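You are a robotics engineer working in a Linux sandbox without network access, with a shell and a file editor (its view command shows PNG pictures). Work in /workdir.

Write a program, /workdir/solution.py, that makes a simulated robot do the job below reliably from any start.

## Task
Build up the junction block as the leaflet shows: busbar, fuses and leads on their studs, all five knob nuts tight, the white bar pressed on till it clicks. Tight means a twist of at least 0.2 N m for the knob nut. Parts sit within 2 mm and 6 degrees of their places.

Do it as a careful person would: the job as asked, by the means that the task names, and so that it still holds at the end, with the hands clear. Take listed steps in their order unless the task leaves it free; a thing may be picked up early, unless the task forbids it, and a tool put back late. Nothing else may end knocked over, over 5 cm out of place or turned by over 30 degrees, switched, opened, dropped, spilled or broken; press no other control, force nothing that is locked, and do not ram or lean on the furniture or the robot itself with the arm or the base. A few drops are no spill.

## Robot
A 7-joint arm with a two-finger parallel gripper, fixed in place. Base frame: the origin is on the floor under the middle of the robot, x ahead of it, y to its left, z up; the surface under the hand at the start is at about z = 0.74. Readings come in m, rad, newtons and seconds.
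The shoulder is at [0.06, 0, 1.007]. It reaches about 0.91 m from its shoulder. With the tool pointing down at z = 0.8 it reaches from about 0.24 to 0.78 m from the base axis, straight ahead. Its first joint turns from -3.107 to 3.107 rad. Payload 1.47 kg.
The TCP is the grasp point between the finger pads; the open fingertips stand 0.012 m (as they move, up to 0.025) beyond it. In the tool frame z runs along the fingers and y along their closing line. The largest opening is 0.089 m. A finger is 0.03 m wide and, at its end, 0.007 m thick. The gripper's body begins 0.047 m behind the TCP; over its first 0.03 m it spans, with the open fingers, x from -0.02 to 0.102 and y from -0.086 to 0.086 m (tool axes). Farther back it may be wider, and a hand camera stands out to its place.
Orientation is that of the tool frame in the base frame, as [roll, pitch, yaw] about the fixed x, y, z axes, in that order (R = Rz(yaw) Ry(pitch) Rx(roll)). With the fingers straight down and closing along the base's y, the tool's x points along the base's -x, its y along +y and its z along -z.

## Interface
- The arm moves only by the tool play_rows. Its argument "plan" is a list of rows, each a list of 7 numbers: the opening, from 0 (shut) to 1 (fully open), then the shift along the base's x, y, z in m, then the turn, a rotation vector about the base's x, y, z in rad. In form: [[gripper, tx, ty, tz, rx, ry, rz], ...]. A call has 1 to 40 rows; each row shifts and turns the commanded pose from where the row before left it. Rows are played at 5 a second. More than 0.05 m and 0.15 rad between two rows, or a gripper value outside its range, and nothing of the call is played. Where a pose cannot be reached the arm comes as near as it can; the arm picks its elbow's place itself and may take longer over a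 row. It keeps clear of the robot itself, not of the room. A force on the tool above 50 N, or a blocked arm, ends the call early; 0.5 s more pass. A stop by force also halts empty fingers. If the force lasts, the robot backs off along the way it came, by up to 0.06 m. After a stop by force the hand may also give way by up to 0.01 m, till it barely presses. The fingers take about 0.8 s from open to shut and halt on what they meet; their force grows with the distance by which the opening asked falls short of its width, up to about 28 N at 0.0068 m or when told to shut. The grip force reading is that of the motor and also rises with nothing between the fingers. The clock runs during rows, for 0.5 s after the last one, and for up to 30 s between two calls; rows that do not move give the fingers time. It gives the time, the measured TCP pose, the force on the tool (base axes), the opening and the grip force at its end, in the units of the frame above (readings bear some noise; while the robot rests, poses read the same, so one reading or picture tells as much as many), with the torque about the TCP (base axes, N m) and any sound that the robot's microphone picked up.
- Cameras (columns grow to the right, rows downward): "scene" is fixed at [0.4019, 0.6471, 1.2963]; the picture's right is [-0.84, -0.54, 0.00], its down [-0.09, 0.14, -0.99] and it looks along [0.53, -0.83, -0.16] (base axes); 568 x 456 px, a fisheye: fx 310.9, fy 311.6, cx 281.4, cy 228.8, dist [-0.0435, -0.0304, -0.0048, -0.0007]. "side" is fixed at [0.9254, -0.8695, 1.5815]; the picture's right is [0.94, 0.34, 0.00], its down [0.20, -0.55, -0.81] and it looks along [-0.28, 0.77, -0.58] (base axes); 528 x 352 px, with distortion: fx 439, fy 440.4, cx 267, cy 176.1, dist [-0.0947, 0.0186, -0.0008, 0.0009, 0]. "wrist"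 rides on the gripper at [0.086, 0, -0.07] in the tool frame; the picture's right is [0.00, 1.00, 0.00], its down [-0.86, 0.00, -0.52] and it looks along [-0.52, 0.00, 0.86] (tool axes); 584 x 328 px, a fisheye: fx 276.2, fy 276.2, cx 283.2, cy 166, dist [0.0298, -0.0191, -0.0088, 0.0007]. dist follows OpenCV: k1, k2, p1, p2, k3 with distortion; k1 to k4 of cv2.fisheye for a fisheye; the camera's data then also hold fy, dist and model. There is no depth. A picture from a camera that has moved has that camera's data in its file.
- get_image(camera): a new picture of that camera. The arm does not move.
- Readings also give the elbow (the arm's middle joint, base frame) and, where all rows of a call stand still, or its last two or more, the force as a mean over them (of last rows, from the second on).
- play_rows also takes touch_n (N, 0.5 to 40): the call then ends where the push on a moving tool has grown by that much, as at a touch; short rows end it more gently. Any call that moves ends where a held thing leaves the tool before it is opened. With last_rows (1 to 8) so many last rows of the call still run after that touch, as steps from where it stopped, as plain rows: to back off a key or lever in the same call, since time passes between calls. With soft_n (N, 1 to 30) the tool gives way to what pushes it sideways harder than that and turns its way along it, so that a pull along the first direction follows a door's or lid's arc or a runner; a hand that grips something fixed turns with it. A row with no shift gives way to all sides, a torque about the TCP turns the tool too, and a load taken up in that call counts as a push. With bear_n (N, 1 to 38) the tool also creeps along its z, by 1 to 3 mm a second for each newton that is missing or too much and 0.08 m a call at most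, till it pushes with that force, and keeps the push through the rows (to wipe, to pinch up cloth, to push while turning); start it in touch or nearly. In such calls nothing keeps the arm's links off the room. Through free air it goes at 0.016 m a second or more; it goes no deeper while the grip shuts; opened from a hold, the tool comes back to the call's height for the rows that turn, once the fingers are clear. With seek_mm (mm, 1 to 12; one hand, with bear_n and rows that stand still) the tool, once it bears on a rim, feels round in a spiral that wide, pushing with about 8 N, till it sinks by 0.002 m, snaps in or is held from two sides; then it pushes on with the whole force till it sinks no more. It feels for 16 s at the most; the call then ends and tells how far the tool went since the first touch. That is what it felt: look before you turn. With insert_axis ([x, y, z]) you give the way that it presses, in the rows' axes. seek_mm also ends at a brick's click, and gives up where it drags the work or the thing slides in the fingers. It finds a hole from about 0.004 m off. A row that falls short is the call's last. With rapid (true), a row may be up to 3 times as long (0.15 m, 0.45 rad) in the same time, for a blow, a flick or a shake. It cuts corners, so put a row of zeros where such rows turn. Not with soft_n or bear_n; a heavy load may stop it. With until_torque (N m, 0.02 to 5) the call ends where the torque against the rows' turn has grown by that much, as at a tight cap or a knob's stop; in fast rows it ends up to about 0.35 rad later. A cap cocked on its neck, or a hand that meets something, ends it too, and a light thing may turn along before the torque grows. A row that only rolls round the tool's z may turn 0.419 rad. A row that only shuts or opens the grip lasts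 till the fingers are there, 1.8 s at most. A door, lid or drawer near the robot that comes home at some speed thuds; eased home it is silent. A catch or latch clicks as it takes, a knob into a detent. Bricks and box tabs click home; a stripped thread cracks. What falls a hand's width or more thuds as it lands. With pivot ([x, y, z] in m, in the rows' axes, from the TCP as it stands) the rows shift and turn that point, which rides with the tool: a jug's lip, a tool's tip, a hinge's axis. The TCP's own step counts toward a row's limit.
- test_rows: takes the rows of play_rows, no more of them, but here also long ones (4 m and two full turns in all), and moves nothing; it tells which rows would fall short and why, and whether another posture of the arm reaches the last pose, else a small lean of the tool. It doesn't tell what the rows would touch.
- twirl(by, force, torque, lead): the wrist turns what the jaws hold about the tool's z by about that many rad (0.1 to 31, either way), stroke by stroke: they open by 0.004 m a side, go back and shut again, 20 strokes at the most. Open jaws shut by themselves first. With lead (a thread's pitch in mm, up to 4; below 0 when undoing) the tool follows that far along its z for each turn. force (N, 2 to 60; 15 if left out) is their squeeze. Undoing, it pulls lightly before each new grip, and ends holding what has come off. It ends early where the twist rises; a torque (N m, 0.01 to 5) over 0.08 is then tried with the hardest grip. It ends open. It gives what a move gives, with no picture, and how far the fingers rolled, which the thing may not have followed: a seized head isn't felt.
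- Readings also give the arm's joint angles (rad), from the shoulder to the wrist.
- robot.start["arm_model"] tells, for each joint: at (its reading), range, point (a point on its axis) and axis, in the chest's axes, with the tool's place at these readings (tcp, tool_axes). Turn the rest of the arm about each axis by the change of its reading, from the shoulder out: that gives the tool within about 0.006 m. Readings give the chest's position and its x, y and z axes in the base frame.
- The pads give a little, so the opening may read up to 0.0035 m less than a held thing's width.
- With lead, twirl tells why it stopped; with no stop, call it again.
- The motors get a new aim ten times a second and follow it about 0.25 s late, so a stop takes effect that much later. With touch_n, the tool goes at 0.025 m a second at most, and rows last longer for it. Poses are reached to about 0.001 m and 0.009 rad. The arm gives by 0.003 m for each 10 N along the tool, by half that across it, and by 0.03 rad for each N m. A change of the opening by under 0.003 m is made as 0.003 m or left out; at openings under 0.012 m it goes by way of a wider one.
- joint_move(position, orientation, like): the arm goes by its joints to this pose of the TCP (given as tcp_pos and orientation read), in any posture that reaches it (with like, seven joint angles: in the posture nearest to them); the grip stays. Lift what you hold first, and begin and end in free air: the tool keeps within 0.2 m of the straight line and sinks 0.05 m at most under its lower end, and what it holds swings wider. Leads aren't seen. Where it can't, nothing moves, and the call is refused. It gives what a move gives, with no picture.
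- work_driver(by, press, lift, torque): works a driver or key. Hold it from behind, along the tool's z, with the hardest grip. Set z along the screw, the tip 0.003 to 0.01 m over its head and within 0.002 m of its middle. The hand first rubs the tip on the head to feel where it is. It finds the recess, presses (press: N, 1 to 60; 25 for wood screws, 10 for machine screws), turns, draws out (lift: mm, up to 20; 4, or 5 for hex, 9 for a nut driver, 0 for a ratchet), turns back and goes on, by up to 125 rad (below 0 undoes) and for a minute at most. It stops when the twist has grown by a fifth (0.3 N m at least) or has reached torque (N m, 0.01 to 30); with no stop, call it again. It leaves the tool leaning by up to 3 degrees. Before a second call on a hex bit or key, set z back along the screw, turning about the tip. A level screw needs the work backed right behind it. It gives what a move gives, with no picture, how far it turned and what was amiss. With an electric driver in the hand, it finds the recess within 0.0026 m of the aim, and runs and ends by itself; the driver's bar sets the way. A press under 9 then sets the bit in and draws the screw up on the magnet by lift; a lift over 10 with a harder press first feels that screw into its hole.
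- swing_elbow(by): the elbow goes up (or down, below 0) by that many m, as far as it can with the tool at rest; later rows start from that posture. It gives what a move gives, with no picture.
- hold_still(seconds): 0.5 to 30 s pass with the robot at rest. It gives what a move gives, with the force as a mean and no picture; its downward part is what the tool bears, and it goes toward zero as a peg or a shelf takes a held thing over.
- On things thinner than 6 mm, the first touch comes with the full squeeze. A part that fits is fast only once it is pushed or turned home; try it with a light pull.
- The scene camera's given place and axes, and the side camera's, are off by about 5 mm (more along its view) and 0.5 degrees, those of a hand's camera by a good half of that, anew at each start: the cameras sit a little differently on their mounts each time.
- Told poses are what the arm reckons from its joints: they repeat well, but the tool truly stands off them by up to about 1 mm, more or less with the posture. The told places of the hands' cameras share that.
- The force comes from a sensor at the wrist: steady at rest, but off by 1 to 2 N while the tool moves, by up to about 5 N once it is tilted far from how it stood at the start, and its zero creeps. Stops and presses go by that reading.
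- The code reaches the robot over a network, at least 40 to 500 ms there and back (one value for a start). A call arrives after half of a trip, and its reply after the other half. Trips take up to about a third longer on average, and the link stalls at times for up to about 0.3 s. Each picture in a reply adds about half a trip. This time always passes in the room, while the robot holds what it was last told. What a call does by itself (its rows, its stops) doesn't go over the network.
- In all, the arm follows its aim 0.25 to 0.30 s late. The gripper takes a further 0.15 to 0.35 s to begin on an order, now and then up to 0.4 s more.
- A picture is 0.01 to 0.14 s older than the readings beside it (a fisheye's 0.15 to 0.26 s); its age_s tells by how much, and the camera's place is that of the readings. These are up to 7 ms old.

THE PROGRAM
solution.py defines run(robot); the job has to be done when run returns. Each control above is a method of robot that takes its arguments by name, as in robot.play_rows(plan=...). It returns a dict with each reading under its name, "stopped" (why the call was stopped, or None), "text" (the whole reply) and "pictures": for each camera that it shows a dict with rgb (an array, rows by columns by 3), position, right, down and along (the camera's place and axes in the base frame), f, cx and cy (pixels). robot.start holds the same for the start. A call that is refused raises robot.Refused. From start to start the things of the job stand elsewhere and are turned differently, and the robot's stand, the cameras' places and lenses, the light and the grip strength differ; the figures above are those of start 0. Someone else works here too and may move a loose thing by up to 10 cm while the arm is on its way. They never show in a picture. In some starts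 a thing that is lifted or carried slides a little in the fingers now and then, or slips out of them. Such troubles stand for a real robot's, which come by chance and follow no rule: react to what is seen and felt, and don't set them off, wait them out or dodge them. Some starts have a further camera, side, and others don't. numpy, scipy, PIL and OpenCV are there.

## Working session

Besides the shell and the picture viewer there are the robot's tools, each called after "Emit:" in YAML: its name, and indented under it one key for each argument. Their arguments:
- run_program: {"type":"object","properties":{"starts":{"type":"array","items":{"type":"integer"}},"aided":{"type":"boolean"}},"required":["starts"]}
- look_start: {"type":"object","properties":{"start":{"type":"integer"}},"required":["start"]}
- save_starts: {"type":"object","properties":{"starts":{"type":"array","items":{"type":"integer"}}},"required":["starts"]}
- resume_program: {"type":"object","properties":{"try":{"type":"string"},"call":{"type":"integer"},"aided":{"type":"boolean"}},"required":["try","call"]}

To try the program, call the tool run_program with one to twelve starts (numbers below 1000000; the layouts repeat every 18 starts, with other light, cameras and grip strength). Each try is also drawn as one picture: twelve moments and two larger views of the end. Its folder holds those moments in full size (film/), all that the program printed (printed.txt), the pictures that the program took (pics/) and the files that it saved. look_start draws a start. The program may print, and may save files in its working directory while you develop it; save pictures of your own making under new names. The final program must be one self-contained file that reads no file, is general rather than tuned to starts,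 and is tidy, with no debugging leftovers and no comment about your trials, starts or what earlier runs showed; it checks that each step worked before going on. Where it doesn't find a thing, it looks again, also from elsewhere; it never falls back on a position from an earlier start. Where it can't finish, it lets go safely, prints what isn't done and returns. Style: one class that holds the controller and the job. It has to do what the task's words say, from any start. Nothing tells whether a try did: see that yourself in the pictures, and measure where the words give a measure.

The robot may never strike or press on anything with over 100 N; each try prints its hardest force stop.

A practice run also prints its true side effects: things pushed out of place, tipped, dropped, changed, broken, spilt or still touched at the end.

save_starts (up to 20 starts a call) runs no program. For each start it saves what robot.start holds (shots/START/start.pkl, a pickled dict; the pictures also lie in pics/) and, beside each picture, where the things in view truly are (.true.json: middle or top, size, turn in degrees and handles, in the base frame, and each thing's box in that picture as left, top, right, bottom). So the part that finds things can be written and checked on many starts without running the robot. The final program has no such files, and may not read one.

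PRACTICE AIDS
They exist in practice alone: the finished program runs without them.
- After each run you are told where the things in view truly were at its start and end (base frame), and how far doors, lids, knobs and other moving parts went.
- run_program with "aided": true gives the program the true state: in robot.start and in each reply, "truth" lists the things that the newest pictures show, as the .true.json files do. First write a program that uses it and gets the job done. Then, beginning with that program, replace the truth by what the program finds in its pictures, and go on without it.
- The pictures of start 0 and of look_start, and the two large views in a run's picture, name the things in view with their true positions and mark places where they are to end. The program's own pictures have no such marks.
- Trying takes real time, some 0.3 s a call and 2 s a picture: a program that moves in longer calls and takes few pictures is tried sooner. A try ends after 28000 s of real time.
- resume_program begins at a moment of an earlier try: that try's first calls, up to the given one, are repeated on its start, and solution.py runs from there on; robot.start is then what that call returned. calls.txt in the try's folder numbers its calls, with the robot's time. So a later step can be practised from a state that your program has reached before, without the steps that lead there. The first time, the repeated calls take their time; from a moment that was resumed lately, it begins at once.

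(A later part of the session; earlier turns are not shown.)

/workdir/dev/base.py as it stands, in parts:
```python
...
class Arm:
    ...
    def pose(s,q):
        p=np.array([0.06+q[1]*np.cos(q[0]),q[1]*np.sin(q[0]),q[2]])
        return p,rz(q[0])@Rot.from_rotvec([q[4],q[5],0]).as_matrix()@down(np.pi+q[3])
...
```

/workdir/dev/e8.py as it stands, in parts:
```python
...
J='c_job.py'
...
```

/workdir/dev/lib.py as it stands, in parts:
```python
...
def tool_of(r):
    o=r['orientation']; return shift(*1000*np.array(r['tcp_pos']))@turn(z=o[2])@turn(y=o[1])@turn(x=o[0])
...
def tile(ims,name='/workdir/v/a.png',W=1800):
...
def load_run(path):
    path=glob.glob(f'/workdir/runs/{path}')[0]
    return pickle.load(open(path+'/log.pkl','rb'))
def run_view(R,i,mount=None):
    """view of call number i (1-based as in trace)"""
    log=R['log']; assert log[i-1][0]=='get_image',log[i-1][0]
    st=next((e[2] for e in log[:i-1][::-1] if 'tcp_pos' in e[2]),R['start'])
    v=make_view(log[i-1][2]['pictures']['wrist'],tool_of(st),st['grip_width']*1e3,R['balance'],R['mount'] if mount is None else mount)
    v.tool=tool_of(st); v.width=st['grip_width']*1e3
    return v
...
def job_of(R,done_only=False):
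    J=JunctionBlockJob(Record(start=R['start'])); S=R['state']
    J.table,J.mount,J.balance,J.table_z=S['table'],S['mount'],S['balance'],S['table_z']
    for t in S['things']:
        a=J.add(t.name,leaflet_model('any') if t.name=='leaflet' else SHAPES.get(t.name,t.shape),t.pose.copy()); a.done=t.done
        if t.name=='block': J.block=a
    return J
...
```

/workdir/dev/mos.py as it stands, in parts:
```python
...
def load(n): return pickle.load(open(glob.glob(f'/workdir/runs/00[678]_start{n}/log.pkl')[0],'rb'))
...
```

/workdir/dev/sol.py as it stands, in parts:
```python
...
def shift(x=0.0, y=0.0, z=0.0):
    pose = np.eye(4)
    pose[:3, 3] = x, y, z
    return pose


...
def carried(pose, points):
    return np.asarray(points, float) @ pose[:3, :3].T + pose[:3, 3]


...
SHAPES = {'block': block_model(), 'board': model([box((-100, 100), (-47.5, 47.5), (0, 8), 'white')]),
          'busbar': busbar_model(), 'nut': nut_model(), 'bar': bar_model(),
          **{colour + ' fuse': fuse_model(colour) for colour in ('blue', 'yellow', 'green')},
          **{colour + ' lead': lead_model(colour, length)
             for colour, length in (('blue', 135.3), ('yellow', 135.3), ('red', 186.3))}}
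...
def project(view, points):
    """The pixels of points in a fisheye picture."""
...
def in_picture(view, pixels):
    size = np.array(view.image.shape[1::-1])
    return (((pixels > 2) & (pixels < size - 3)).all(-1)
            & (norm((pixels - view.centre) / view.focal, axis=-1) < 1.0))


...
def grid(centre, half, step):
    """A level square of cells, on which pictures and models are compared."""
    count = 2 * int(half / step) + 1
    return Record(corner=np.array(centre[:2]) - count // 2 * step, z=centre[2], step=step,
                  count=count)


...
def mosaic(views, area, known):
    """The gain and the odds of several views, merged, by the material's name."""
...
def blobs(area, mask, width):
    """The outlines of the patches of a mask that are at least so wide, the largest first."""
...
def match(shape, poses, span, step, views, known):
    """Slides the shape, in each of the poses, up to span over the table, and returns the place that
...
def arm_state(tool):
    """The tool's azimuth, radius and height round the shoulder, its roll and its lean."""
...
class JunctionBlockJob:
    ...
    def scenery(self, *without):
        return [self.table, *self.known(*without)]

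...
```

```bash
cd /workdir; grep -n 'seated' runs/036_start101/trace.txt | cut -c1-60 | tail -4; awk '/seated nut/{c++} c>=3' runs/036_start101/trace.txt | head -60 | cut -c1-250
```

```text
57:#246 t=485 seated red lead [-0.5 -1.0 0.0 | [-0.  -0.  -0
74:#310 t=631 seated nut [-0.2 -0.5 -0.0 | [-0.   0.  -0.2]]
90:#369 t=760 seated nut [-0.1 1.1 0.0 | [-0.  -0.   0.1]] s
109:#438 t=898 seated nut [0.1 0.6 0.0 | [-0.   0.  -0.4]] s
#438 t=898 seated nut [0.1 0.6 0.0 | [-0.   0.  -0.4]] sup 0.45 right 0.92
#447 t=910 identify nut at [ 394.7 -520.1  753.6] yaw 0 tilt 0.0 list 0 sup 0.23 right 0.92 news 0.84 [(0, 2.13), (89, 1.58), (70, 1.51)] TRUE [ 0.3 -0.9  0.4] tilt 0
#456 t=921 identify nut at [ 394.2 -519.5  753.6] yaw 0 tilt 0.0 list -0 sup 0.25 right 0.91 news 0.83 [(0, 2.14), (89, 1.54), (70, 1.52)] TRUE [ 0.8 -1.5  0.4] tilt 0
#459 t=925 hover [0.44 0.98 0.  ] sup 0.40 right 0.91 cost 0.0 state [ -1.   617.72 780.3   -0.96   0.     0.  ] q7 0.614
#462 t=930 gripped short 0.0 F=[ 0.1  0.2 -0.1] Tz=0.00 w=27.2 
#463 t=930 reference [-0.1 0.2 0.0 | [-0.  0. -0.]] 0.15  w=27.2 TRUE [ 1.6 -0.4 -0.5] tilt 0
#467 t=941 inspect [0.0 -0.2 0.0 | [-0.  0.  0.]] 0.14 [0.0 0.2 1.4 | [-0.  0. -0.]] 0.27 px 0.0 w=27.2 TRUE [1.3 0.  0. ] tilt 0
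#469 t=944 thread short 8.4 block [0.26 0.46] sup 0.30 off [-0.1  -0.31  8.37] F=[0.2 0.5 0.5] Tz=0.00 w=27.2
#473 t=950 start True True -2.1 -2.1 F=[ 0.7 -0.1 -0.1] Tz=-0.03 w=27.2
#478 t=961 stroke 6.3 True [-1.57 -2.42 45.91] F=[-0.4 -3.8 -0.5] Tz=0.00 w=26.5  []
#482 PRINT nut: the arm does not follow
#493 t=990 identify nut at [ 635.8 -203.9  807.6] yaw -0 tilt 0.0 list -0 sup 0.31 right 0.94 news 0.28 [(0, 2.18), (0, 2.1), (0, 2.07)] TRUE [ 0.2 -1.1 -0.6] tilt 0
#496 t=1002 hover [-0.56 -0.61  0.  ] sup 0.31 right 0.99 cost 0.0 state [ -0.34 610.83 834.3    0.55   0.     0.  ] q7 -0.654
#499 t=1007 gripped short 0.0 F=[ 0.2  0.3 -0. ] Tz=0.00 w=27.2 
#500 t=1007 reference [-0.0 0.1 -0.0 | [-0.  0. -0.]] 0.26  w=27.2 TRUE [0.7 0.5 0.5] tilt 0
#501 t=1009 !! play_rows stopped in row 4: the force on the tool passed its limit at 50 N (the readings are from after the stop); the commanded pose is now the measured one [] [0.6334, -0.2054, 0.8378] 0.0272
#501 PRINT nut: a move ended early (stopped in row 4: the force on the tool passed its limit at 50 N (the readings are from after the stop); the commanded pose is now the measured one)
#503 t=1011 !! play_rows stopped in row 3: the held thing left the tool; the commanded pose is now the measured one [] [0.6323, -0.2047, 0.8777] 0.0
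#503 PRINT nut: a move ended early (stopped in row 3: the held thing left the tool; the commanded pose is now the measured one)
#514 t=1030 identify nut at [ 215.6 -525.3  753.6] yaw 0 tilt 0.0 list 0 sup 0.24 right 0.90 news 0.81 [(0, 2.13), (90, 1.54), (70, 1.52)] TRUE [ 1.4 -1.7  0.4] tilt 0
#523 t=1042 identify nut at [ 215.8 -526.3  753.6] yaw -0 tilt 0.0 list -0 sup 0.25 right 0.91 news 0.83 [(0, 2.14), (90, 1.53), (70, 1.53)] TRUE [ 1.2 -0.7  0.4] tilt 0
#541 t=1065 identify nut at [ 215.9 -527.6  753.6] yaw 0 tilt 0.0 list 0 sup 0.32 right 0.90 news 0.81 [(0, 2.21), (89, 1.54), (70, 1.52)] TRUE [1.1 0.6 0.4] tilt 0
#544 t=1068 hover [-0.63  0.25  0.  ] sup 0.50 right 0.90 cost 0.0 state [ -1.28 550.16 780.3    1.42   0.     0.  ] q7 -1.548
#547 t=1073 gripped short 0.0 F=[ 0.3  0.3 -0.1] Tz=-0.01 w=26.5 
#548 t=1073 reference [-0.2 -0.0 -0.0 | [ 0. -0. -0.]] 0.35  w=26.5 TRUE [ 1.6  0.4 -0.4] tilt 0
#553 PRINT nut: the arm does not follow
#559 t=1094 down short -6.0 F=[ 0.2  0.6 -0.7] Tz=0.00 w=26.0 [ -0.08 620.05 774.5    1.25   0.    -0.  ]
#570 t=1109 identify nut at [677.4 -47.7 753.6] yaw 0 tilt 0.0 list 0 sup 0.25 right 0.91 news 0.82 [(0, 2.11), (70, 1.53), (90, 1.49)] TRUE [ 0.6 -0.3  0.4] tilt 0
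#579 t=1120 identify nut at [677.8 -49.1 753.6] yaw -0 tilt 0.0 list 0 sup 0.27 right 0.91 news 0.82 [(0, 2.15), (90, 1.51), (70, 1.5)] TRUE [0.2 1.1 0.4] tilt 0
#582 t=1124 hover [-0.04 -0.16  0.  ] sup 0.51 right 0.91 cost 0.0 state [ -0.08 619.74 780.3    0.74   0.     0.  ] q7 -0.745
#585 t=1129 gripped short 0.0 F=[ 0.4  0.4 -0.4] Tz=0.00 w=26.5 
#586 t=1129 reference [-0.0 0.0 -0.0 | [ 0.  0. -0.]] 0.36  w=26.5 TRUE [ 1.8 -0.2 -0.5] tilt 0
#590 t=1137 !! play_rows stopped in row 4: the arm was blocked; the commanded pose is now the measured one [] [0.6431, -0.186, 0.8476] 0.0265
#590 PRINT nut: a move ended early (stopped in row 4: the arm was blocked; the commanded pose is now the measured one)
#594 t=1146 down short 0.5 F=[0.2 0.5 0.2] Tz=0.00 w=26.5 [ -0.08 619.99 780.2    1.25  -0.     0.  ]
#605 t=1160 identify nut at [677.6 -47.5 753.6] yaw 0 tilt 0.0 list 0 sup 0.28 right 0.91 news 0.82 [(0, 2.15), (89, 1.62), (70, 1.51)] TRUE [ 1.4 -0.5  0.4] tilt 0
#608 t=1163 hover [0.01 0.8  0.  ] sup 0.44 right 0.90 cost 0.0 state [ -0.08 619.45 780.3   -1.51   0.     0.  ] q7 1.312
#611 t=1169 gripped short 0.0 F=[ 0.1  0.6 -0.3] Tz=-0.01 w=26.7 
#612 t=1169 reference [-0.0 0.1 -0.0 | [-0.  0. -0.]] 0.28  w=26.7 TRUE [ 1.2 -0.7 -0.4] tilt 0
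#615 t=1173 !! play_rows stopped in row 6: the held thing left the tool; the commanded pose is now the measured one [] [0.6732, -0.0745, 0.8448] 0.0
#615 PRINT nut: a move ended early (stopped in row 6: the held thing left the tool; the commanded pose is now the measured one)
#626 t=1189 identify nut at [ 636.5 -204.4  807.5] yaw 1 tilt 0.0 list 0 sup 0.29 right 0.90 news 0.28 [(0, 2.07), (0, 1.97), (0, 1.92)] TRUE [-0.5 -0.6 -0.5] tilt 0
#629 t=1200 hover [-0.01 -0.36  0.  ] sup 0.43 right 0.96 cost 0.0 state [ -0.34 611.71 834.3    1.79   0.     0.  ] q7 -1.765
#632 t=1206 gripped short 0.0 F=[-1.4  1.   0.4] Tz=-0.03 w=26.5 
#633 t=1206 reference [-0.3 0.2 -0.0 | [-0. -0. -0.]] 0.27  w=26.5 TRUE [-0.3 -0.1  0.6] tilt 0
#634 t=1208 !! play_rows stopped in row 4: the force on the tool passed its limit at 50 N (the readings are from after the stop); the commanded pose is now the measured one [] [0.6364, -0.2051, 0.8378] 0.0265
#634 PRINT nut: a move ended early (stopped in row 4: the force on the tool passed its limit at 50 N (the readings are from after the stop); the commanded pose is now the measured one)
#636 t=1210 !! play_rows stopped in row 4: the force on the tool passed its limit at 50 N (the readings are from after the stop); the commanded pose is now the measured one [] [0.6367, -0.2043, 0.8463] 0.0
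#636 PRINT nut: a move ended early (stopped in row 4: the force on the tool passed its limit at 50 N (the readings are from after the stop); the commanded pose is now the measured one)
#648 t=1227 identify nut at [ 635.4 -204.4  807.6] yaw 0 tilt 0.0 list 0 sup 0.31 right 0.96 news 0.37 [(0, 2.16), (12, 2.05), (11, 2.04)] TRUE [ 0.6 -0.6 -0.6] tilt 0
#651 t=1240 hover [-0.42  0.65  0.  ] sup 0.40 right 0.93 cost 0.0 state [ -0.34 610.61 834.3   -0.99   0.     0.  ] q7 0.812
#654 t=1245 gripped short 0.0 F=[ 1.8  0.6 -0.2] Tz=0.00 w=27.2 
#655 t=1245 reference [-0.1 0.2 -0.0 | [-0.  0. -0.]] 0.28  w=27.2 TRUE [1.4 0.1 0.6] tilt 0
#656 t=1247 !! play_rows stopped in row 5: the held thing left the tool; the commanded pose is now the measured one [] [0.6348, -0.2039, 0.8694] 0.0
#656 PRINT nut: a move ended early (stopped in row 5: the held thing left the tool; the commanded pose is now the measured one)
#667 t=1264 identify nut at [675.6 -63.9 753.6] yaw -1 tilt 0.0 list -0 sup 0.32 right 0.90 news 0.80 [(0, 2.18), (90, 1.54), (70, 1.48)] TRUE [ 0.4 -2.1  0.4] tilt 0
#670 t=1268 hover [-0.43 -2.35  0.  ] sup 0.52 right 0.89 cost 0.0 state [ -0.1  618.91 780.3    0.58   0.     0.  ] q7 -0.609
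#673 t=1273 gripped short 0.0 F=[ 0.2  0.5 -0.1] Tz=-0.01 w=26.7 
#674 t=1273 reference [0.1 0.1 -0.0 | [ 0. -0.  0.]] 0.37  w=26.7 TRUE [ 0.9  0.  -0.4] tilt 0
#679 PRINT nut: the arm does not follow
```

```bash
cd /workdir; awk '/seated nut/{c++} c>=5' runs/036_start104/trace.txt | head -75 | cut -c1-230
```

```text
#503 t=1140 seated nut [-0.9 -0.2 -0.0 | [-0.  -0.   0.1]] sup 0.39 right 0.95
#512 t=1161 identify bar at [368.8 652.1 748. ] yaw 10 tilt 90.0 list 90 sup 0.59 right 0.94 news 0.93 [(89, 2.52), (0, 2.46)] TRUE [ 0.2  0.9 -1. ] tilt 0
#515 t=1167 hover [0.  0.1 0. ] sup 0.43 right 0.98 cost 1.1 state [  1.13 718.83 775.32  -0.96  -0.25  -0.17] q7 1.107
#518 t=1172 gripped short 0.0 F=[ 0.1 -0.2 -0.2] Tz=0.00 w=15.9 
#519 t=1172 reference [0.0 0.4 0.0 | [-0.1  0.   0.4]] 0.48  w=15.9 TRUE [-0.1 -0.4  1. ] tilt 0
#520 t=1174 !! play_rows stopped in row 5: the held thing left the tool; the commanded pose is now the measured one [] [0.3635, 0.6517, 0.8106] 0.0
#520 PRINT bar: a move ended early (stopped in row 5: the held thing left the tool; the commanded pose is now the measured one)
#531 t=1192 identify bar at [372.8 632.2 748. ] yaw 11 tilt 90.0 list 90 sup 0.67 right 0.92 news 0.89 [(89, 2.61), (0, 2.1)] TRUE [ 0.2  0.8 -0. ] tilt 90
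#534 t=1195 hover [-0.16 -0.26  0.  ] sup 0.84 right 1.00 cost 0.2 state [  1.11 705.32 775.5    2.22   0.     0.  ] q7 -2.054
#537 t=1200 gripped short 0.0 F=[-0.3 -0.5 -0.2] Tz=0.02 w=14.0 
#538 t=1200 reference [-0.4 -0.0 0.0 | [ 0.  -0.  -0.1]] 0.72  w=14.0 TRUE [-0.5  0.6 -0. ] tilt 90
#542 t=1211 down short 0.3 F=[-0.4 -0.3  0. ] Tz=0.03 w=14.0 [  1.1  601.41 767.8    0.98  -0.51  -0.77]
#547 t=1220 unwind [1.405, 0.464, -0.194, 2.093, -1.843, 0.513, 0.873] [1.21, -0.133, -0.089, 1.888, -0.014, 1.389, 0.009] F=[-0.2 -0.3 -0.2] Tz=0.00 w=18.9
#556 t=1234 identify bar at [345.7 541.7 747. ] yaw -61 tilt 0.0 list 0 sup 0.77 right 0.98 news 0.96 [(0, 2.76), (90, 2.47)] TRUE [27.3 90.3  1. ] tilt 90
#559 t=1238 hover [-0.15  0.28 -0.  ] sup 0.89 right 0.98 cost 0.3 state [  1.09 612.45 767.5   -2.15   0.     0.  ] q7 1.976
#562 t=1243 gripped short 0.0 F=[-0.  -0.2 -0.4] Tz=0.01 w=15.9 
#563 t=1243 reference [0.1 0.4 0.0 | [0.  0.1 0.3]] 0.76  w=15.9 TRUE [-0.2  0.4 -0. ] tilt 180
#567 t=1251 inspect [-0.0 -0.3 0.0 | [-0.   0.1 -0.1]] 0.70 [-0.0 -0.3 0.0 | [-0.   0.5 -0.1]] 0.76 px 0.0 w=15.9 TRUE [0.5 0.1 0.5] tilt 180
#569 t=1254 thread short 0.5 block [0.52 0.23] sup 0.39 off [0.34 0.54 0.55] F=[-0.5 -0.6  0.1] Tz=0.00 w=15.9
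#576 t=1268 press 31  [ 0.28  0.27 -0.21] F=[-1.  -0.9  3.4] Tz=0.00 w=0.0  []
#580 t=1276 press 38  [ 0.18  0.07 -0.11] F=[-2.2 -1.4  4.4] Tz=-0.01 w=0.0  []
#584 t=1285 press 34  [ 0.07 -0.23 -0.21] F=[-1.  -0.8  3.7] Tz=0.00 w=0.0  []
#588 t=1295 press 34  [ 0.08 -0.43 -0.11] F=[-1.7 -1.2  4. ] Tz=0.00 w=0.0  []
#588 PRINT bar: it did not click, so it is taken to lie upside down
#599 t=1312 identify bar at [409.7 249.5 806. ] yaw 90 tilt 0.0 list 0 sup 0.67 right 0.99 news 0.90 [(0, 2.67), (0, 2.56), (89, 2.38)] TRUE [0.3 0.5 0. ] tilt 180
#602 t=1320 hover [-0.05  0.38 -0.  ] sup 0.94 right 0.99 cost 0.3 state [  0.62 429.58 826.5   -2.19   0.     0.  ] q7 2.192
#605 t=1326 gripped short 0.0 F=[-0.1 -0.1 -0.1] Tz=0.01 w=15.9 
#606 t=1326 reference [0.2 0.2 0.0 | [ 0.   0.1 -0.2]] 0.78  w=15.9 TRUE [-0.1 -0.2  0. ] tilt 180
#610 t=1338 down short 4.9 F=[-0.4 -0.1 -0.5] Tz=-0.01 w=15.9 [  0.95 606.99 767.8   -0.98   0.51  -0.76]
#615 t=1347 unwind [0.59, 0.485, 0.25, 2.07, 1.822, 0.49, -0.862] [0.899, -0.136, 0.031, 1.894, 0.003, 1.381, 0.0] F=[-0.1 -0.4 -0.5] Tz=0.00 w=20.8
#624 t=1360 identify bar at [416.  521.4 747. ] yaw 179 tilt 0.0 list 0 sup 0.63 right 0.93 news 0.89 [(0, 2.56), (89, 2.46)] TRUE [ 0.   0.6 -0. ] tilt 180
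#627 t=1364 hover [-0.09 -0.17 -0.  ] sup 0.71 right 0.98 cost 0.0 state [  0.97 631.3  767.5   -0.99   0.     0.  ] q7 0.941
#630 t=1370 gripped short 0.0 F=[-0.2 -0.1 -0.1] Tz=0.03 w=15.9 
#631 t=1370 reference [0.0 0.6 0.0 | [0.  0.1 0.1]] 0.56  w=15.9 TRUE [ 0.2  0.2 -0. ] tilt 180
#635 t=1379 down short 4.2 F=[-0.3 -0.2  0.2] Tz=0.05 w=15.9 [  0.94 612.16 767.4   -0.48   0.82  -0.42]
#646 t=1396 identify bar at [408.6 520.4 747. ] yaw -154 tilt 0.0 list -0 sup 0.61 right 0.95 news 0.92 [(0, 2.57), (90, 2.45)] TRUE [ 0.4  0.6 -0. ] tilt 180
#649 t=1402 hover [-0.09 -0.05 -0.  ] sup 0.71 right 0.98 cost 0.3 state [  0.98 626.35 767.5   -0.52   0.     0.  ] q7 0.539
#652 t=1407 gripped short 0.0 F=[-0.1 -0.1 -0.3] Tz=0.02 w=15.9 
#653 t=1407 reference [-0.3 0.1 0.0 | [0. 0. 0.]] 0.63  w=15.9 TRUE [ 0.3 -0.8  0. ] tilt 180
#657 t=1416 down short 4.2 F=[-0.5 -0.2  0. ] Tz=0.02 w=15.9 [  0.97 616.97 767.4   -0.22   0.9   -0.2 ]
#668 t=1434 identify bar at [389.9 528.3 747. ] yaw -136 tilt 0.0 list 0 sup 0.65 right 0.96 news 0.94 [(0, 2.64), (90, 2.47)] TRUE [18.1 -6.3  0. ] tilt 180
#671 t=1439 hover [-0.23 -0.36 -0.  ] sup 0.73 right 0.98 cost 0.3 state [  1.01 622.86 767.5   -0.24   0.     0.  ] q7 0.291
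#674 t=1444 gripped short 0.0 F=[ 0.   0.  -0.2] Tz=0.02 w=15.9 
#675 t=1444 reference [-0.1 0.3 0.0 | [0.  0.1 0.2]] 0.63  w=15.9 TRUE [ 1.  -0.5  0. ] tilt 180
#679 t=1453 down short 4.2 F=[ 0.1 -0.1  0.1] Tz=0.05 w=15.9 [  0.97 620.61 767.5    0.03   0.92   0.02]
#690 t=1471 identify bar at [383.7 528.5 747. ] yaw -118 tilt 0.0 list 0 sup 0.63 right 0.96 news 0.94 [(0, 2.61), (90, 2.49)] TRUE [0.3 0.5 0. ] tilt 180
#693 t=1477 hover [ 0.01 -0.12 -0.  ] sup 0.82 right 0.98 cost 0.4 state [  1.02 619.72 767.5    0.06   0.     0.  ] q7 0.049
#696 t=1482 gripped short 0.0 F=[-0.1 -0.2 -0.3] Tz=0.01 w=15.9 
#697 t=1482 reference [-0.0 0.1 0.0 | [ 0. -0. -0.]] 0.78  w=15.9 TRUE [ 0.6 -0.6  0. ] tilt 180
#701 t=1491 down short 4.8 F=[-0.1  0.2  0.1] Tz=0.03 w=15.9 [  1.01 619.57 767.4    0.03   0.92   0.02]
#712 t=1508 identify bar at [367.7 538.  747. ] yaw -120 tilt 0.0 list -0 sup 0.72 right 0.97 news 0.95 [(0, 2.72), (89, 2.42)] TRUE [16.3 -9.   0. ] tilt 180
#715 t=1514 hover [-0.02 -0.31 -0.  ] sup 0.79 right 0.99 cost 0.3 state [  1.05 619.81 767.5    0.     0.     0.  ] q7 0.122
#718 t=1519 gripped short 0.0 F=[-0.2 -0.6 -0.3] Tz=0.00 w=15.9 
#719 t=1519 reference [0.2 0.1 0.0 | [0.  0.1 0. ]] 0.77  w=15.9 TRUE [ 1.2 -0.6  0. ] tilt 180
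#723 t=1527 down short 4.2 F=[-0.1  0.5  0.5] Tz=0.11 w=15.9 [  1.01 620.71 767.5    0.03   0.92   0.03]
#734 t=1544 identify bar at [364.2 541.7 747. ] yaw -122 tilt 0.0 list -0 sup 0.72 right 0.97 news 0.95 [(0, 2.7), (89, 2.38)] TRUE [-0.2  0.3  0. ] tilt 180
#737 t=1550 hover [ 0.25 -0.52 -0.  ] sup 0.79 right 0.99 cost 0.3 state [  1.06 621.27 767.5   -0.05   0.     0.  ] q7 0.183
#740 t=1556 gripped short 0.0 F=[-0.  -0.3 -0.2] Tz=0.00 w=15.9 
#741 t=1556 reference [-0.3 0.0 0.0 | [0.  0.1 0. ]] 0.70  w=15.9 TRUE [ 0.1 -0.3 -0. ] tilt 180
#745 t=1564 down short 3.9 F=[-0.6 -0.1  0.1] Tz=-0.01 w=15.9 [  1.01 620.96 767.4    0.03   0.92   0.03]
#756 t=1581 identify bar at [368.4 538.9 747. ] yaw -118 tilt 0.0 list 0 sup 0.70 right 0.97 news 0.95 [(0, 2.66), (90, 2.41)] TRUE [0.6 1.1 0. ] tilt 180
#759 t=1587 hover [ 0.16 -0.09 -0.  ] sup 0.79 right 0.99 cost 0.3 state [  1.05 620.93 767.5    0.03   0.     0.  ] q7 0.126
#762 t=1592 gripped short 0.0 F=[-0.2 -0.3 -0.5] Tz=0.00 w=15.9 
#763 t=1592 reference [-0.1 0.2 0.0 | [ 0.   0.1 -0. ]] 0.74  w=15.9 TRUE [0.8 0.3 0. ] tilt 180
#767 t=1601 down short 4.4 F=[ 0.  -0.5 -0.3] Tz=-0.01 w=15.9 [  1.01 619.87 767.3    0.03   0.92   0.03]
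#778 t=1618 identify bar at [367.2 539.  747. ] yaw -119 tilt 0.0 list -0 sup 0.66 right 0.96 news 0.94 [(0, 2.65), (90, 2.48)] TRUE [ 0.8  1.  -0. ] tilt 180
#781 t=1624 hover [ 0.16 -0.01 -0.  ] sup 0.81 right 0.99 cost 0.3 state [  1.05 620.45 767.5    0.01   0.     0.  ] q7 0.141
#784 t=1629 gripped short 0.0 F=[-0.5 -0.  -0.6] Tz=0.00 w=15.9 
#785 t=1629 reference [-0.1 0.1 0.0 | [0.  0.1 0. ]] 0.76  w=15.9 TRUE [ 0.6 -0.7  0. ] tilt 180
#789 t=1637 down short 4.2 F=[0.1 0.1 0.2] Tz=0.04 w=15.9 [  1.01 620.69 767.5    0.03   0.92   0.03]
#800 t=1655 identify bar at [366.1 539.9 747. ] yaw -120 tilt 0.0 list -0 sup 0.71 right 0.97 news 0.95 [(0, 2.68), (89, 2.34)] TRUE [-0.1  0.1  0. ] tilt 180
#803 t=1661 hover [ 0.2  -0.31 -0.  ] sup 0.83 right 0.99 cost 0.3 state [  1.05 620.61 767.5   -0.02   0.     0.  ] q7 0.173
#806 t=1666 gripped short 0.0 F=[-0.5 -0.1  0.1] Tz=0.01 w=15.9 
#807 t=1666 reference [-0.0 0.1 0.0 | [ 0.   0.1 -0.1]] 0.67  w=15.9 TRUE [ 0.8  0.2 -0. ] tilt 180
#811 t=1674 down short 4.6 F=[-0.6  0.4  0.3] Tz=0.03 w=15.9 [  1.01 620.69 767.4    0.03   0.92   0.03]
```

```bash
cd /workdir/dev; cat > raw.py <<'EOF'
from lib import *
R=load_run(sys.argv[1]); L=R['log']
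for i in range(int(sys.argv[2])-1,int(sys.argv[3])):
    n,k,r=L[i]
    if n in('get_image',): print(i+1,n); continue
    if n=='test_rows': print(i+1,n,str(r.get('would fall short',''))[:100]); continue
    pl=np.array(k.get('plan',[[0]*7]))
    T=tool_of(r)
    print(i+1,n,len(pl),'g%.2f'%pl[-1,0],'sum',(pl[:,1:4].sum(0)*1e3).round(1),pl[:,4:].sum(0).round(3),{a:b for a,b in k.items() if a!='plan'},'->',T[:3,3].round(1),arm_state(T)[3:].round(3),'F',r['ft_force'],'T',r['ft_torque'],'w',r['grip_width'],(r['stopped'] or '')[:50], r['joint angles'] if len(sys.argv)>4 else '')
EOF
python raw.py 036_start101 464 484 j | cut -c1-330
```

```text
464 play_rows 5 g0.00 sum [ 0.  0. 35.] [0. 0. 0.] {} -> [ 394.3 -518.4  815.2] [-0.96 -0.    0.  ] F [0.4, 0.5, -0.2] T [-0.07, 0.07, 0.0] w 0.0272  [-0.443, 0.813, -0.745, 1.529, 0.607, 1.042, 0.618]
465 test_rows 
466 play_rows 35 g0.00 sum [240.1 315.4  28.7] [0.   0.   4.19] {} -> [ 634.3 -202.8  844.3] [ 2.56 -0.   -0.  ] F [0.2, 0.6, -0.3] T [-0.08, 0.03, 0.0] w 0.0272  [-0.384, 0.592, 0.056, 1.583, -0.038, 0.967, -2.539]
467 get_image
468 play_rows 1 g0.00 sum [ 0.2  0.3 -0.7] [0. 0. 0.] {} -> [ 634.4 -202.8  843.1] [ 2.56 -0.   -0.  ] F [0.2, 0.1, -0.4] T [-0.02, 0.02, 0.01] w 0.0272  [-0.384, 0.593, 0.056, 1.583, -0.038, 0.965, -2.539]
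469 play_rows 7 g0.00 sum [  0.   0. -16.] [0. 0. 0.] {'touch_n': 3} -> [ 634.6 -203.1  837.8] [ 2.56  0.   -0.  ] F [0.2, 0.5, 0.5] T [-0.07, 0.07, 0.0] w 0.0272 stopped in row 4: the force on the tool changed by [-0.384, 0.6, 0.056, 1.587, -0.04, 0.955, -2.538]
470 play_rows 12 g0.00 sum [ 0. -0. -1.] [ 0.  -0.  -4.9] {'bear_n': 4, 'until_torque': 0.15} -> [ 636.8 -204.2  835.7] [-2.34 -0.   -0.  ] F [5.3, -1.5, 1.8] T [0.08, 0.09, 0.03] w 0.0272  [0.243, 0.77, -0.775, 1.55, 0.588, 1.063, 1.998]
471 play_rows 2 g0.00 sum [0. 0. 0.] [0. 0. 0.] {'bear_n': 1} -> [ 636.8 -204.3  835.7] [-2.34 -0.   -0.  ] F [2.9, -1.5, 1.7] T [0.13, 0.03, 0.03] w 0.0272  [0.243, 0.77, -0.773, 1.552, 0.59, 1.063, 1.998]
472 play_rows 2 g0.00 sum [0. 0. 0.] [0. 0. 0.] {'bear_n': 1} -> [ 636.8 -204.2  835.7] [-2.34 -0.   -0.  ] F [4.7, -2.6, 0.1] T [0.02, -0.04, -0.01] w 0.0272  [0.243, 0.77, -0.775, 1.552, 0.59, 1.061, 1.998]
473 play_rows 4 g0.00 sum [0. 0. 4.] [0. 0. 0.] {'touch_n': 3} -> [ 636.8 -204.3  835.7] [-2.34 -0.   -0.  ] F [0.7, -0.1, -0.1] T [0.01, 0.04, -0.03] w 0.0272 stopped in row 1: the force on the tool changed by [0.241, 0.77, -0.773, 1.55, 0.59, 1.063, 2.0]
474 play_rows 2 g0.40 sum [0. 0. 0.] [0. 0. 0.] {} -> [ 636.9 -204.3  835.6] [-2.33 -0.01  0.  ] F [0.0, 0.2, -0.2] T [-0.04, 0.01, 0.01] w 0.036  [0.241, 0.775, -0.773, 1.541, 0.583, 1.072, 1.998]
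475 play_rows 3 g0.40 sum [ 0.2  0.5 -0. ] [0. 0. 0.] {} -> [ 636.4 -203.2  835.8] [-2.33 -0.01  0.  ] F [0.0, 0.5, -0.3] T [-0.08, 0.0, 0.0] w 0.036  [0.243, 0.773, -0.773, 1.545, 0.581, 1.07, 1.998]
476 play_rows 12 g0.40 sum [-0.4  0.3 -0. ] [0.  0.  4.9] {} -> [ 634.6 -202.   833.6] [ 2.57 -0.   -0.  ] F [0.2, 0.5, 0.2] T [-0.09, 0.02, 0.0] w 0.036  [-0.45, 0.607, 0.14, 1.593, -0.099, 0.944, -2.508]
477 play_rows 2 g0.00 sum [0. 0. 0.] [0. 0. 0.] {} -> [ 634.3 -202.2  833.6] [ 2.57 -0.   -0.  ] F [-1.1, -0.1, -0.2] T [-0.07, 0.0, -0.02] w 0.0265  [-0.449, 0.607, 0.138, 1.593, -0.098, 0.944, -2.505]
478 play_rows 12 g0.00 sum [ 0. -0. -1.] [ 0.  -0.  -4.9] {'until_torque': 0.15} -> [ 633.5 -205.8  832.9] [-2.34 -0.01  0.  ] F [-0.4, -3.8, -0.5] T [-0.17, -0.07, 0.0] w 0.0265  [0.243, 0.768, -0.773, 1.562, 0.585, 1.054, 1.998]
479 play_rows 2 g0.39 sum [0. 0. 0.] [0. 0. 0.] {} -> [ 633.4 -205.8  832.9] [-2.34 -0.01  0.  ] F [0.1, 0.1, -0.5] T [-0.02, 0.02, 0.0] w 0.0345  [0.243, 0.768, -0.771, 1.564, 0.585, 1.054, 2.0]
480 play_rows 3 g0.39 sum [0. 0. 0.] [0. 0. 0.] {} -> [ 633.4 -205.8  832.9] [-2.34 -0.01  0.  ] F [0.4, 0.2, -0.2] T [-0.04, 0.06, 0.0] w 0.0345  [0.243, 0.768, -0.771, 1.564, 0.585, 1.054, 2.0]
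481 play_rows 3 g0.39 sum [1.6 3.6 1.8] [ 0.01 -0.    0.01] {} -> [ 636.4 -199.9  833.8] [-2.33  0.    0.01] F [-0.4, -1.8, -0.7] T [-0.12, -0.04, -0.01] w 0.0348  [0.243, 0.768, -0.766, 1.552, 0.581, 1.066, 1.997]
482 play_rows 3 g0.39 sum [-1.4 -2.3  0.9] [-0.   -0.   -0.01] {} -> [ 636.1 -199.9  834. ] [-2.33  0.01 -0.  ] F [2.6, -1.9, -2.2] T [-0.05, 0.01, 0.04] w 0.0348  [0.243, 0.761, -0.764, 1.564, 0.586, 1.054, 1.988]
483 play_rows 2 g0.48 sum [0. 0. 0.] [0. 0. 0.] {} -> [ 635.  -200.6  835.4] [-2.34  0.01 -0.  ] F [0.0, 0.2, -0.5] T [-0.04, -0.01, 0.0] w 0.0428  [0.244, 0.757, -0.768, 1.566, 0.586, 1.056, 1.995]
484 play_rows 8 g0.48 sum [-0.1 -0.1 42. ] [0. 0. 0.] {} -> [ 634.8 -200.7  877.2] [-2.34  0.01 -0.  ] F [0.3, 0.4, -0.4] T [-0.07, 0.04, 0.0] w 0.0428  [0.255, 0.702, -0.798, 1.529, 0.541, 1.138, 2.021]
```

View /workdir/runs/036_start101/film.png

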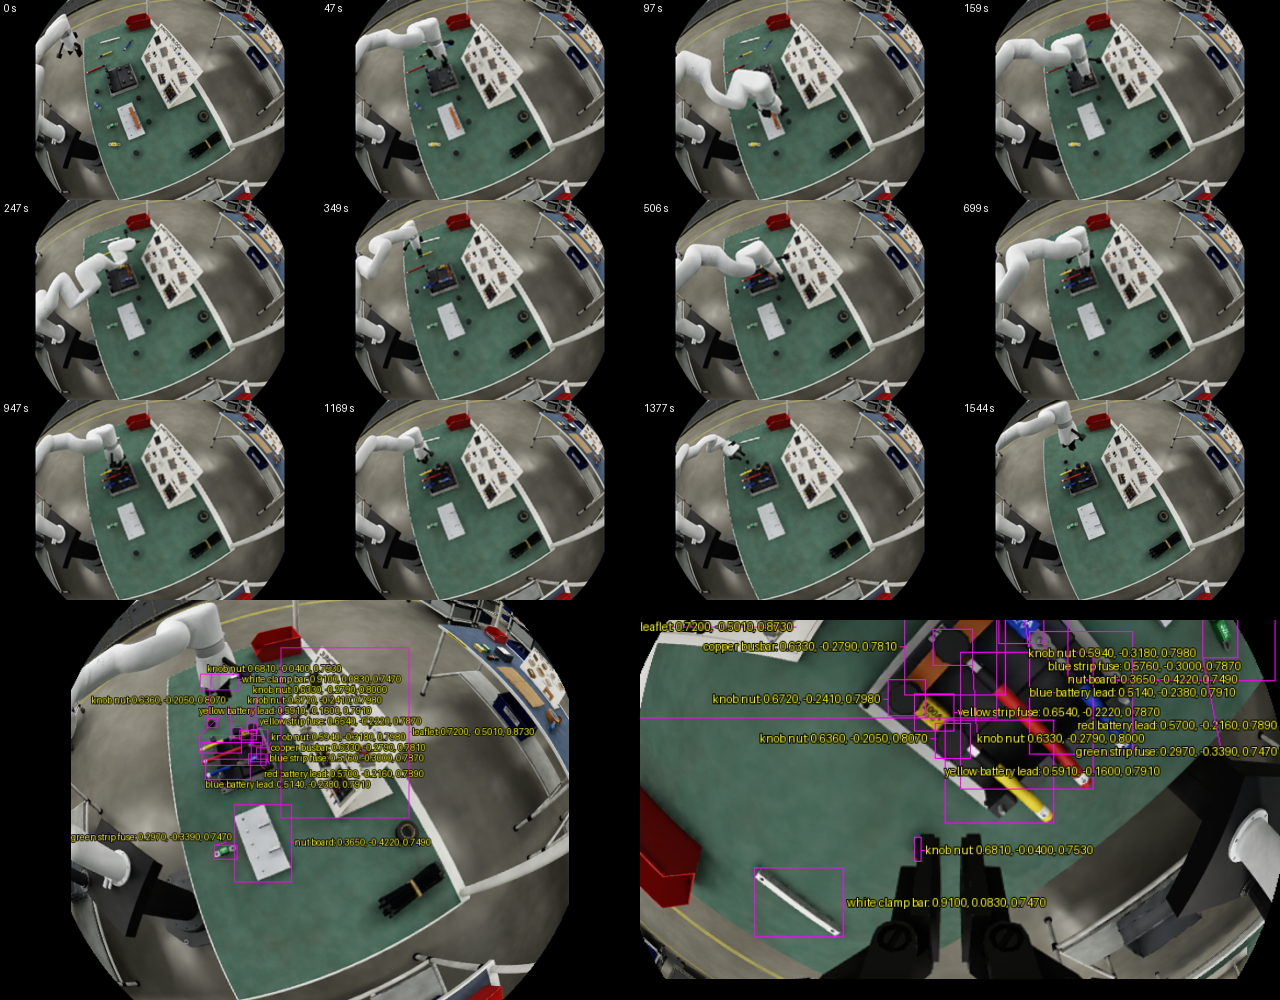

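```bash
cd /workdir/dev; cat > t43.py <<'EOF'
from lib import *
# settle errors: integrate the commanded pose from the last known reset
for p in sorted(glob.glob('/workdir/runs/036_*')+glob.glob('/workdir/runs/034_*')):
    R=pickle.load(open(p+'/log.pkl','rb')); L=R['log']; out=[]; prev=None; strokes=[]
    for i,(n,k,r) in enumerate(L):
        if n!='play_rows': 
            if n not in('get_image','test_rows'): prev=None
            continue
        pl=np.array(k['plan']); plain=len(k)==1 and not r['stopped']; T=tool_of(r)
        if prev is not None and plain and len(pl)==3 and prev[1] and 1.5<norm(pl[0,1:4])*1e3<12 and prev[2]>=3:
            out.append(f"#{i+1} {norm(pl[0,1:4])*1e3:.1f}->{norm((T-prev[0])[:3,3]):.1f}")
        if prev is not None and len(pl)==12 and abs(abs(pl[:,6].sum())-4.9)<.05 and not r['stopped'] and 'bear_n' not in k:
            strokes.append(norm((T-prev[0])[:3,3]-1e3*pl[:,1:4].sum(0)))
        prev=(T,plain and not pl[-2:,1:].any(),len(pl))
    print(p[-8:],'stroke err mean %.1f max %.1f'%(np.mean(strokes),np.max(strokes)),out)
EOF
python t43.py | cut -c1-330
```

```text
_start72 stroke err mean 0.9 max 3.2 ['#242 2.1->4.3', '#243 2.2->2.1', '#264 2.4->5.8', '#265 3.5->3.5', '#340 5.4->5.6', '#428 11.0->11.0', '#453 6.4->5.8']
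_start74 stroke err mean 0.8 max 1.6 ['#106 6.9->6.9', '#464 5.3->5.6']
_start75 stroke err mean 0.9 max 2.2 ['#208 2.2->2.6']
_start77 stroke err mean 0.9 max 2.3 ['#106 2.5->2.5', '#299 5.6->5.8', '#332 2.1->4.9', '#333 2.9->3.6', '#381 6.2->6.2', '#475 6.0->6.3', '#531 5.5->6.0']
_start78 stroke err mean 0.9 max 2.2 ['#186 2.7->3.0', '#243 4.8->5.1', '#286 2.2->4.6', '#287 2.4->2.1', '#306 5.4->4.9', '#367 4.7->4.5', '#428 5.1->5.0']
_start79 stroke err mean 1.7 max 3.7 ['#149 2.5->2.9', '#266 3.8->7.1', '#267 3.3->3.2', '#273 3.4->7.0', '#274 3.6->3.6', '#303 5.6->5.8', '#326 2.0->2.5', '#398 2.5->4.8', '#399 2.3->2.2', '#441 2.4->4.8', '#442 2.4->2.5', '#463 2.6->5.0', '#464 2.5->2.2', '#579 5.6->5.7']
_start81 stroke err mean 1.2 max 2.6 ['#103 5.1->5.1', '#264 4.7->4.7', '#358 2.0->3.8', '#364 2.1->5.4', '#365 3.3->3.2', '#422 3.2->6.7', '#423 3.5->3.5', '#444 3.2->6.6', '#445 3.5->3.2', '#451 2.7->5.5', '#452 2.8->2.2']
_start82 stroke err mean 0.7 max 1.9 ['#195 2.8->3.1', '#311 5.8->6.0']
_start83 stroke err mean 0.9 max 4.0 ['#422 5.0->4.9']
_start84 stroke err mean 0.5 max 1.2 ['#107 5.0->4.7', '#253 2.0->1.7', '#312 6.5->6.7']
start100 stroke err mean 0.9 max 3.3 ['#116 4.4->4.4', '#314 2.0->3.8', '#325 2.1->5.7', '#326 3.8->3.7']
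start101 stroke err mean 1.2 max 3.7 ['#125 5.9->5.7', '#218 2.8->3.0', '#245 4.0->4.3', '#481 4.3->6.7', '#482 2.9->0.4', '#486 4.5->4.5', '#553 9.2->5.7', '#556 9.1->8.6', '#563 5.5->5.3', '#572 6.8->7.4', '#598 4.9->5.2', '#639 2.6->2.6', '#688 4.3->4.8', '#697 6.6->6.7', '#719 5.0->5.1', '#767 5.5->5.2', '#815 11.3->11.1']
start102 stroke err mean 0.7 max 1.9 []
start103 stroke err mean 0.8 max 2.6 ['#185 3.2->3.2']
start104 stroke err mean 0.9 max 4.0 ['#442 2.4->6.7', '#443 4.4->4.9']
start105 stroke err mean 0.7 max 2.5 ['#165 3.1->3.2', '#202 5.6->5.5']
start106 stroke err mean 0.8 max 1.9 ['#113 2.1->2.2']
start107 stroke err mean 0.9 max 2.0 ['#116 5.3->5.6']
start108 stroke err mean 0.8 max 1.8 ['#48 2.4->2.7', '#74 2.0->2.4', '#114 2.1->1.8', '#462 10.9->10.9']
start109 stroke err mean 0.6 max 1.7 ['#90 4.0->3.6', '#143 4.3->4.0', '#479 10.7->10.7']
start110 stroke err mean 0.8 max 2.4 []
start111 stroke err mean 0.8 max 3.6 ['#279 3.7->3.8', '#336 2.4->5.0', '#337 2.6->2.6', '#343 2.2->4.1', '#457 2.1->2.8', '#463 2.3->4.0', '#469 2.4->7.1', '#470 4.7->5.1']
```

```bash
cd /workdir/dev; cat t34.py; cat > t44.py <<'EOF'
from lib import *
R=load_run('036_start106'); J=job_of(R); L=R['log']
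idx=[i+1 for i in range(60) if L[i][0]=='get_image'][:11]; print(idx)
V=[run_view(R,i) for i in idx]
J.things=[t for t in J.things if not t.done]
c=np.array([578,361,762.]); print('in block',carried(inv(J.block.pose),c))
nut=Record(shape=SHAPES['nut'],pose=shift(578,361,748))
ims=[]
for v in V:
    u=project(v,c)
    if in_picture(v,u):
        x,y=u.astype(int); im=(255*(v.image[max(y-45,0):y+45,max(x-55,0):x+55,::-1].clip(0,255)/255)**.7).astype(np.uint8)
        ims.append(cv2.resize(im,None,fx=3,fy=3,interpolation=cv2.INTER_CUBIC))
area=grid((300,0,J.table_z+10),950,3); g=mosaic(V,area,J.scenery())[0]
m=g['black'].clip(0)+g['brass'].clip(0); i,j=((c[:2]-area.corner)/3).astype(int)
ims.append(cv2.resize((255*np.dstack([m,m,m>.35])[j-30:j+30,i-30:i+30].clip(0,1)).astype(np.uint8),None,fx=5,fy=5,interpolation=0))
tile(ims)
for z in (740,748,770): print(z,[(r.pose[:3,3],r.score,r.news,r.right) for r in match(SHAPES['nut'],[shift(578,361,z)],20,1.5,V,J.scenery())])
print([(cv2.minAreaRect(o)[0],cv2.minAreaRect(o)[1]) for o in blobs(area,m>.35,12)])
EOF
OMP_NUM_THREADS=1 python t44.py | cut -c1-900
```

```text
from lib import *
import sol
for run in sys.argv[1:]:
    R=load_run(run); J=job_of(R)
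    idx=[i+1 for i,e in enumerate(R['log'][:36]) if e[0]=='get_image']
    V=[run_view(R,i) for i in idx]
    J.things=[t for t in J.things if t.name in('block','leaflet','board','clutter')]
    t=time.time(); J.find_parts(V)
    T={}
    for i in idx:
        for x in R['log'][i-1][2].get('truth') or []: T[(x['name'],tuple(np.round(x['centre'],2)))]=x
    out=[]
    for x in T.values():
        nm=x['name']; key={'copper busbar':'busbar','knob nut':'nut','white clamp bar':'bar','nut board':'board'}.get(nm,' '.join(nm.split()[::2]))
        c=[th for th in J.things if th.name==key]
        if key in SHAPES:
            d=min((middle(th)-np.array(x['centre'])*1e3 for th in c),key=norm,default=np.full(3,999))
            if norm(d)>4 and key!='board': out.append((key,d.round(1).tolist(),x['centre'],x.get('tilt')))
    print(run,len(J.things),'%.1fs'%(time.time()-t),out,flush=True)
[3, 6, 9, 12, 15, 18, 21, 24, 27, 30, 33]
in block [  17.13 -103.82   21.9 ]
740 [(array([581. , 362.5, 740. ]), np.float64(0.05255388256364313), np.float64(0.6544412071316623), np.float32(0.8860081))]
748 [(array([578. , 362.5, 748. ]), np.float64(0.061039431029257685), np.float64(0.7108338212737062), np.float32(0.89289516))]
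770 [(array([569., 364., 770.]), np.float64(-0.005296595843901741), np.float64(-0.04986129908177814), np.float32(0.49255484))]
[((639.0, 408.0), (24.0, 30.0)), ((395.70001220703125, 180.59999084472656), (24.149532318115234, 20.124608993530273)), ((557.7000732421875, 480.9000244140625), (25.491172790527344, 20.124608993530273)), ((577.5, 28.5), (21.0, 21.0)), ((688.5, 261.0), (18.0, 21.0)), ((588.0000610351562, 360.0), (10.733125686645508, 13.416406631469727))]
```

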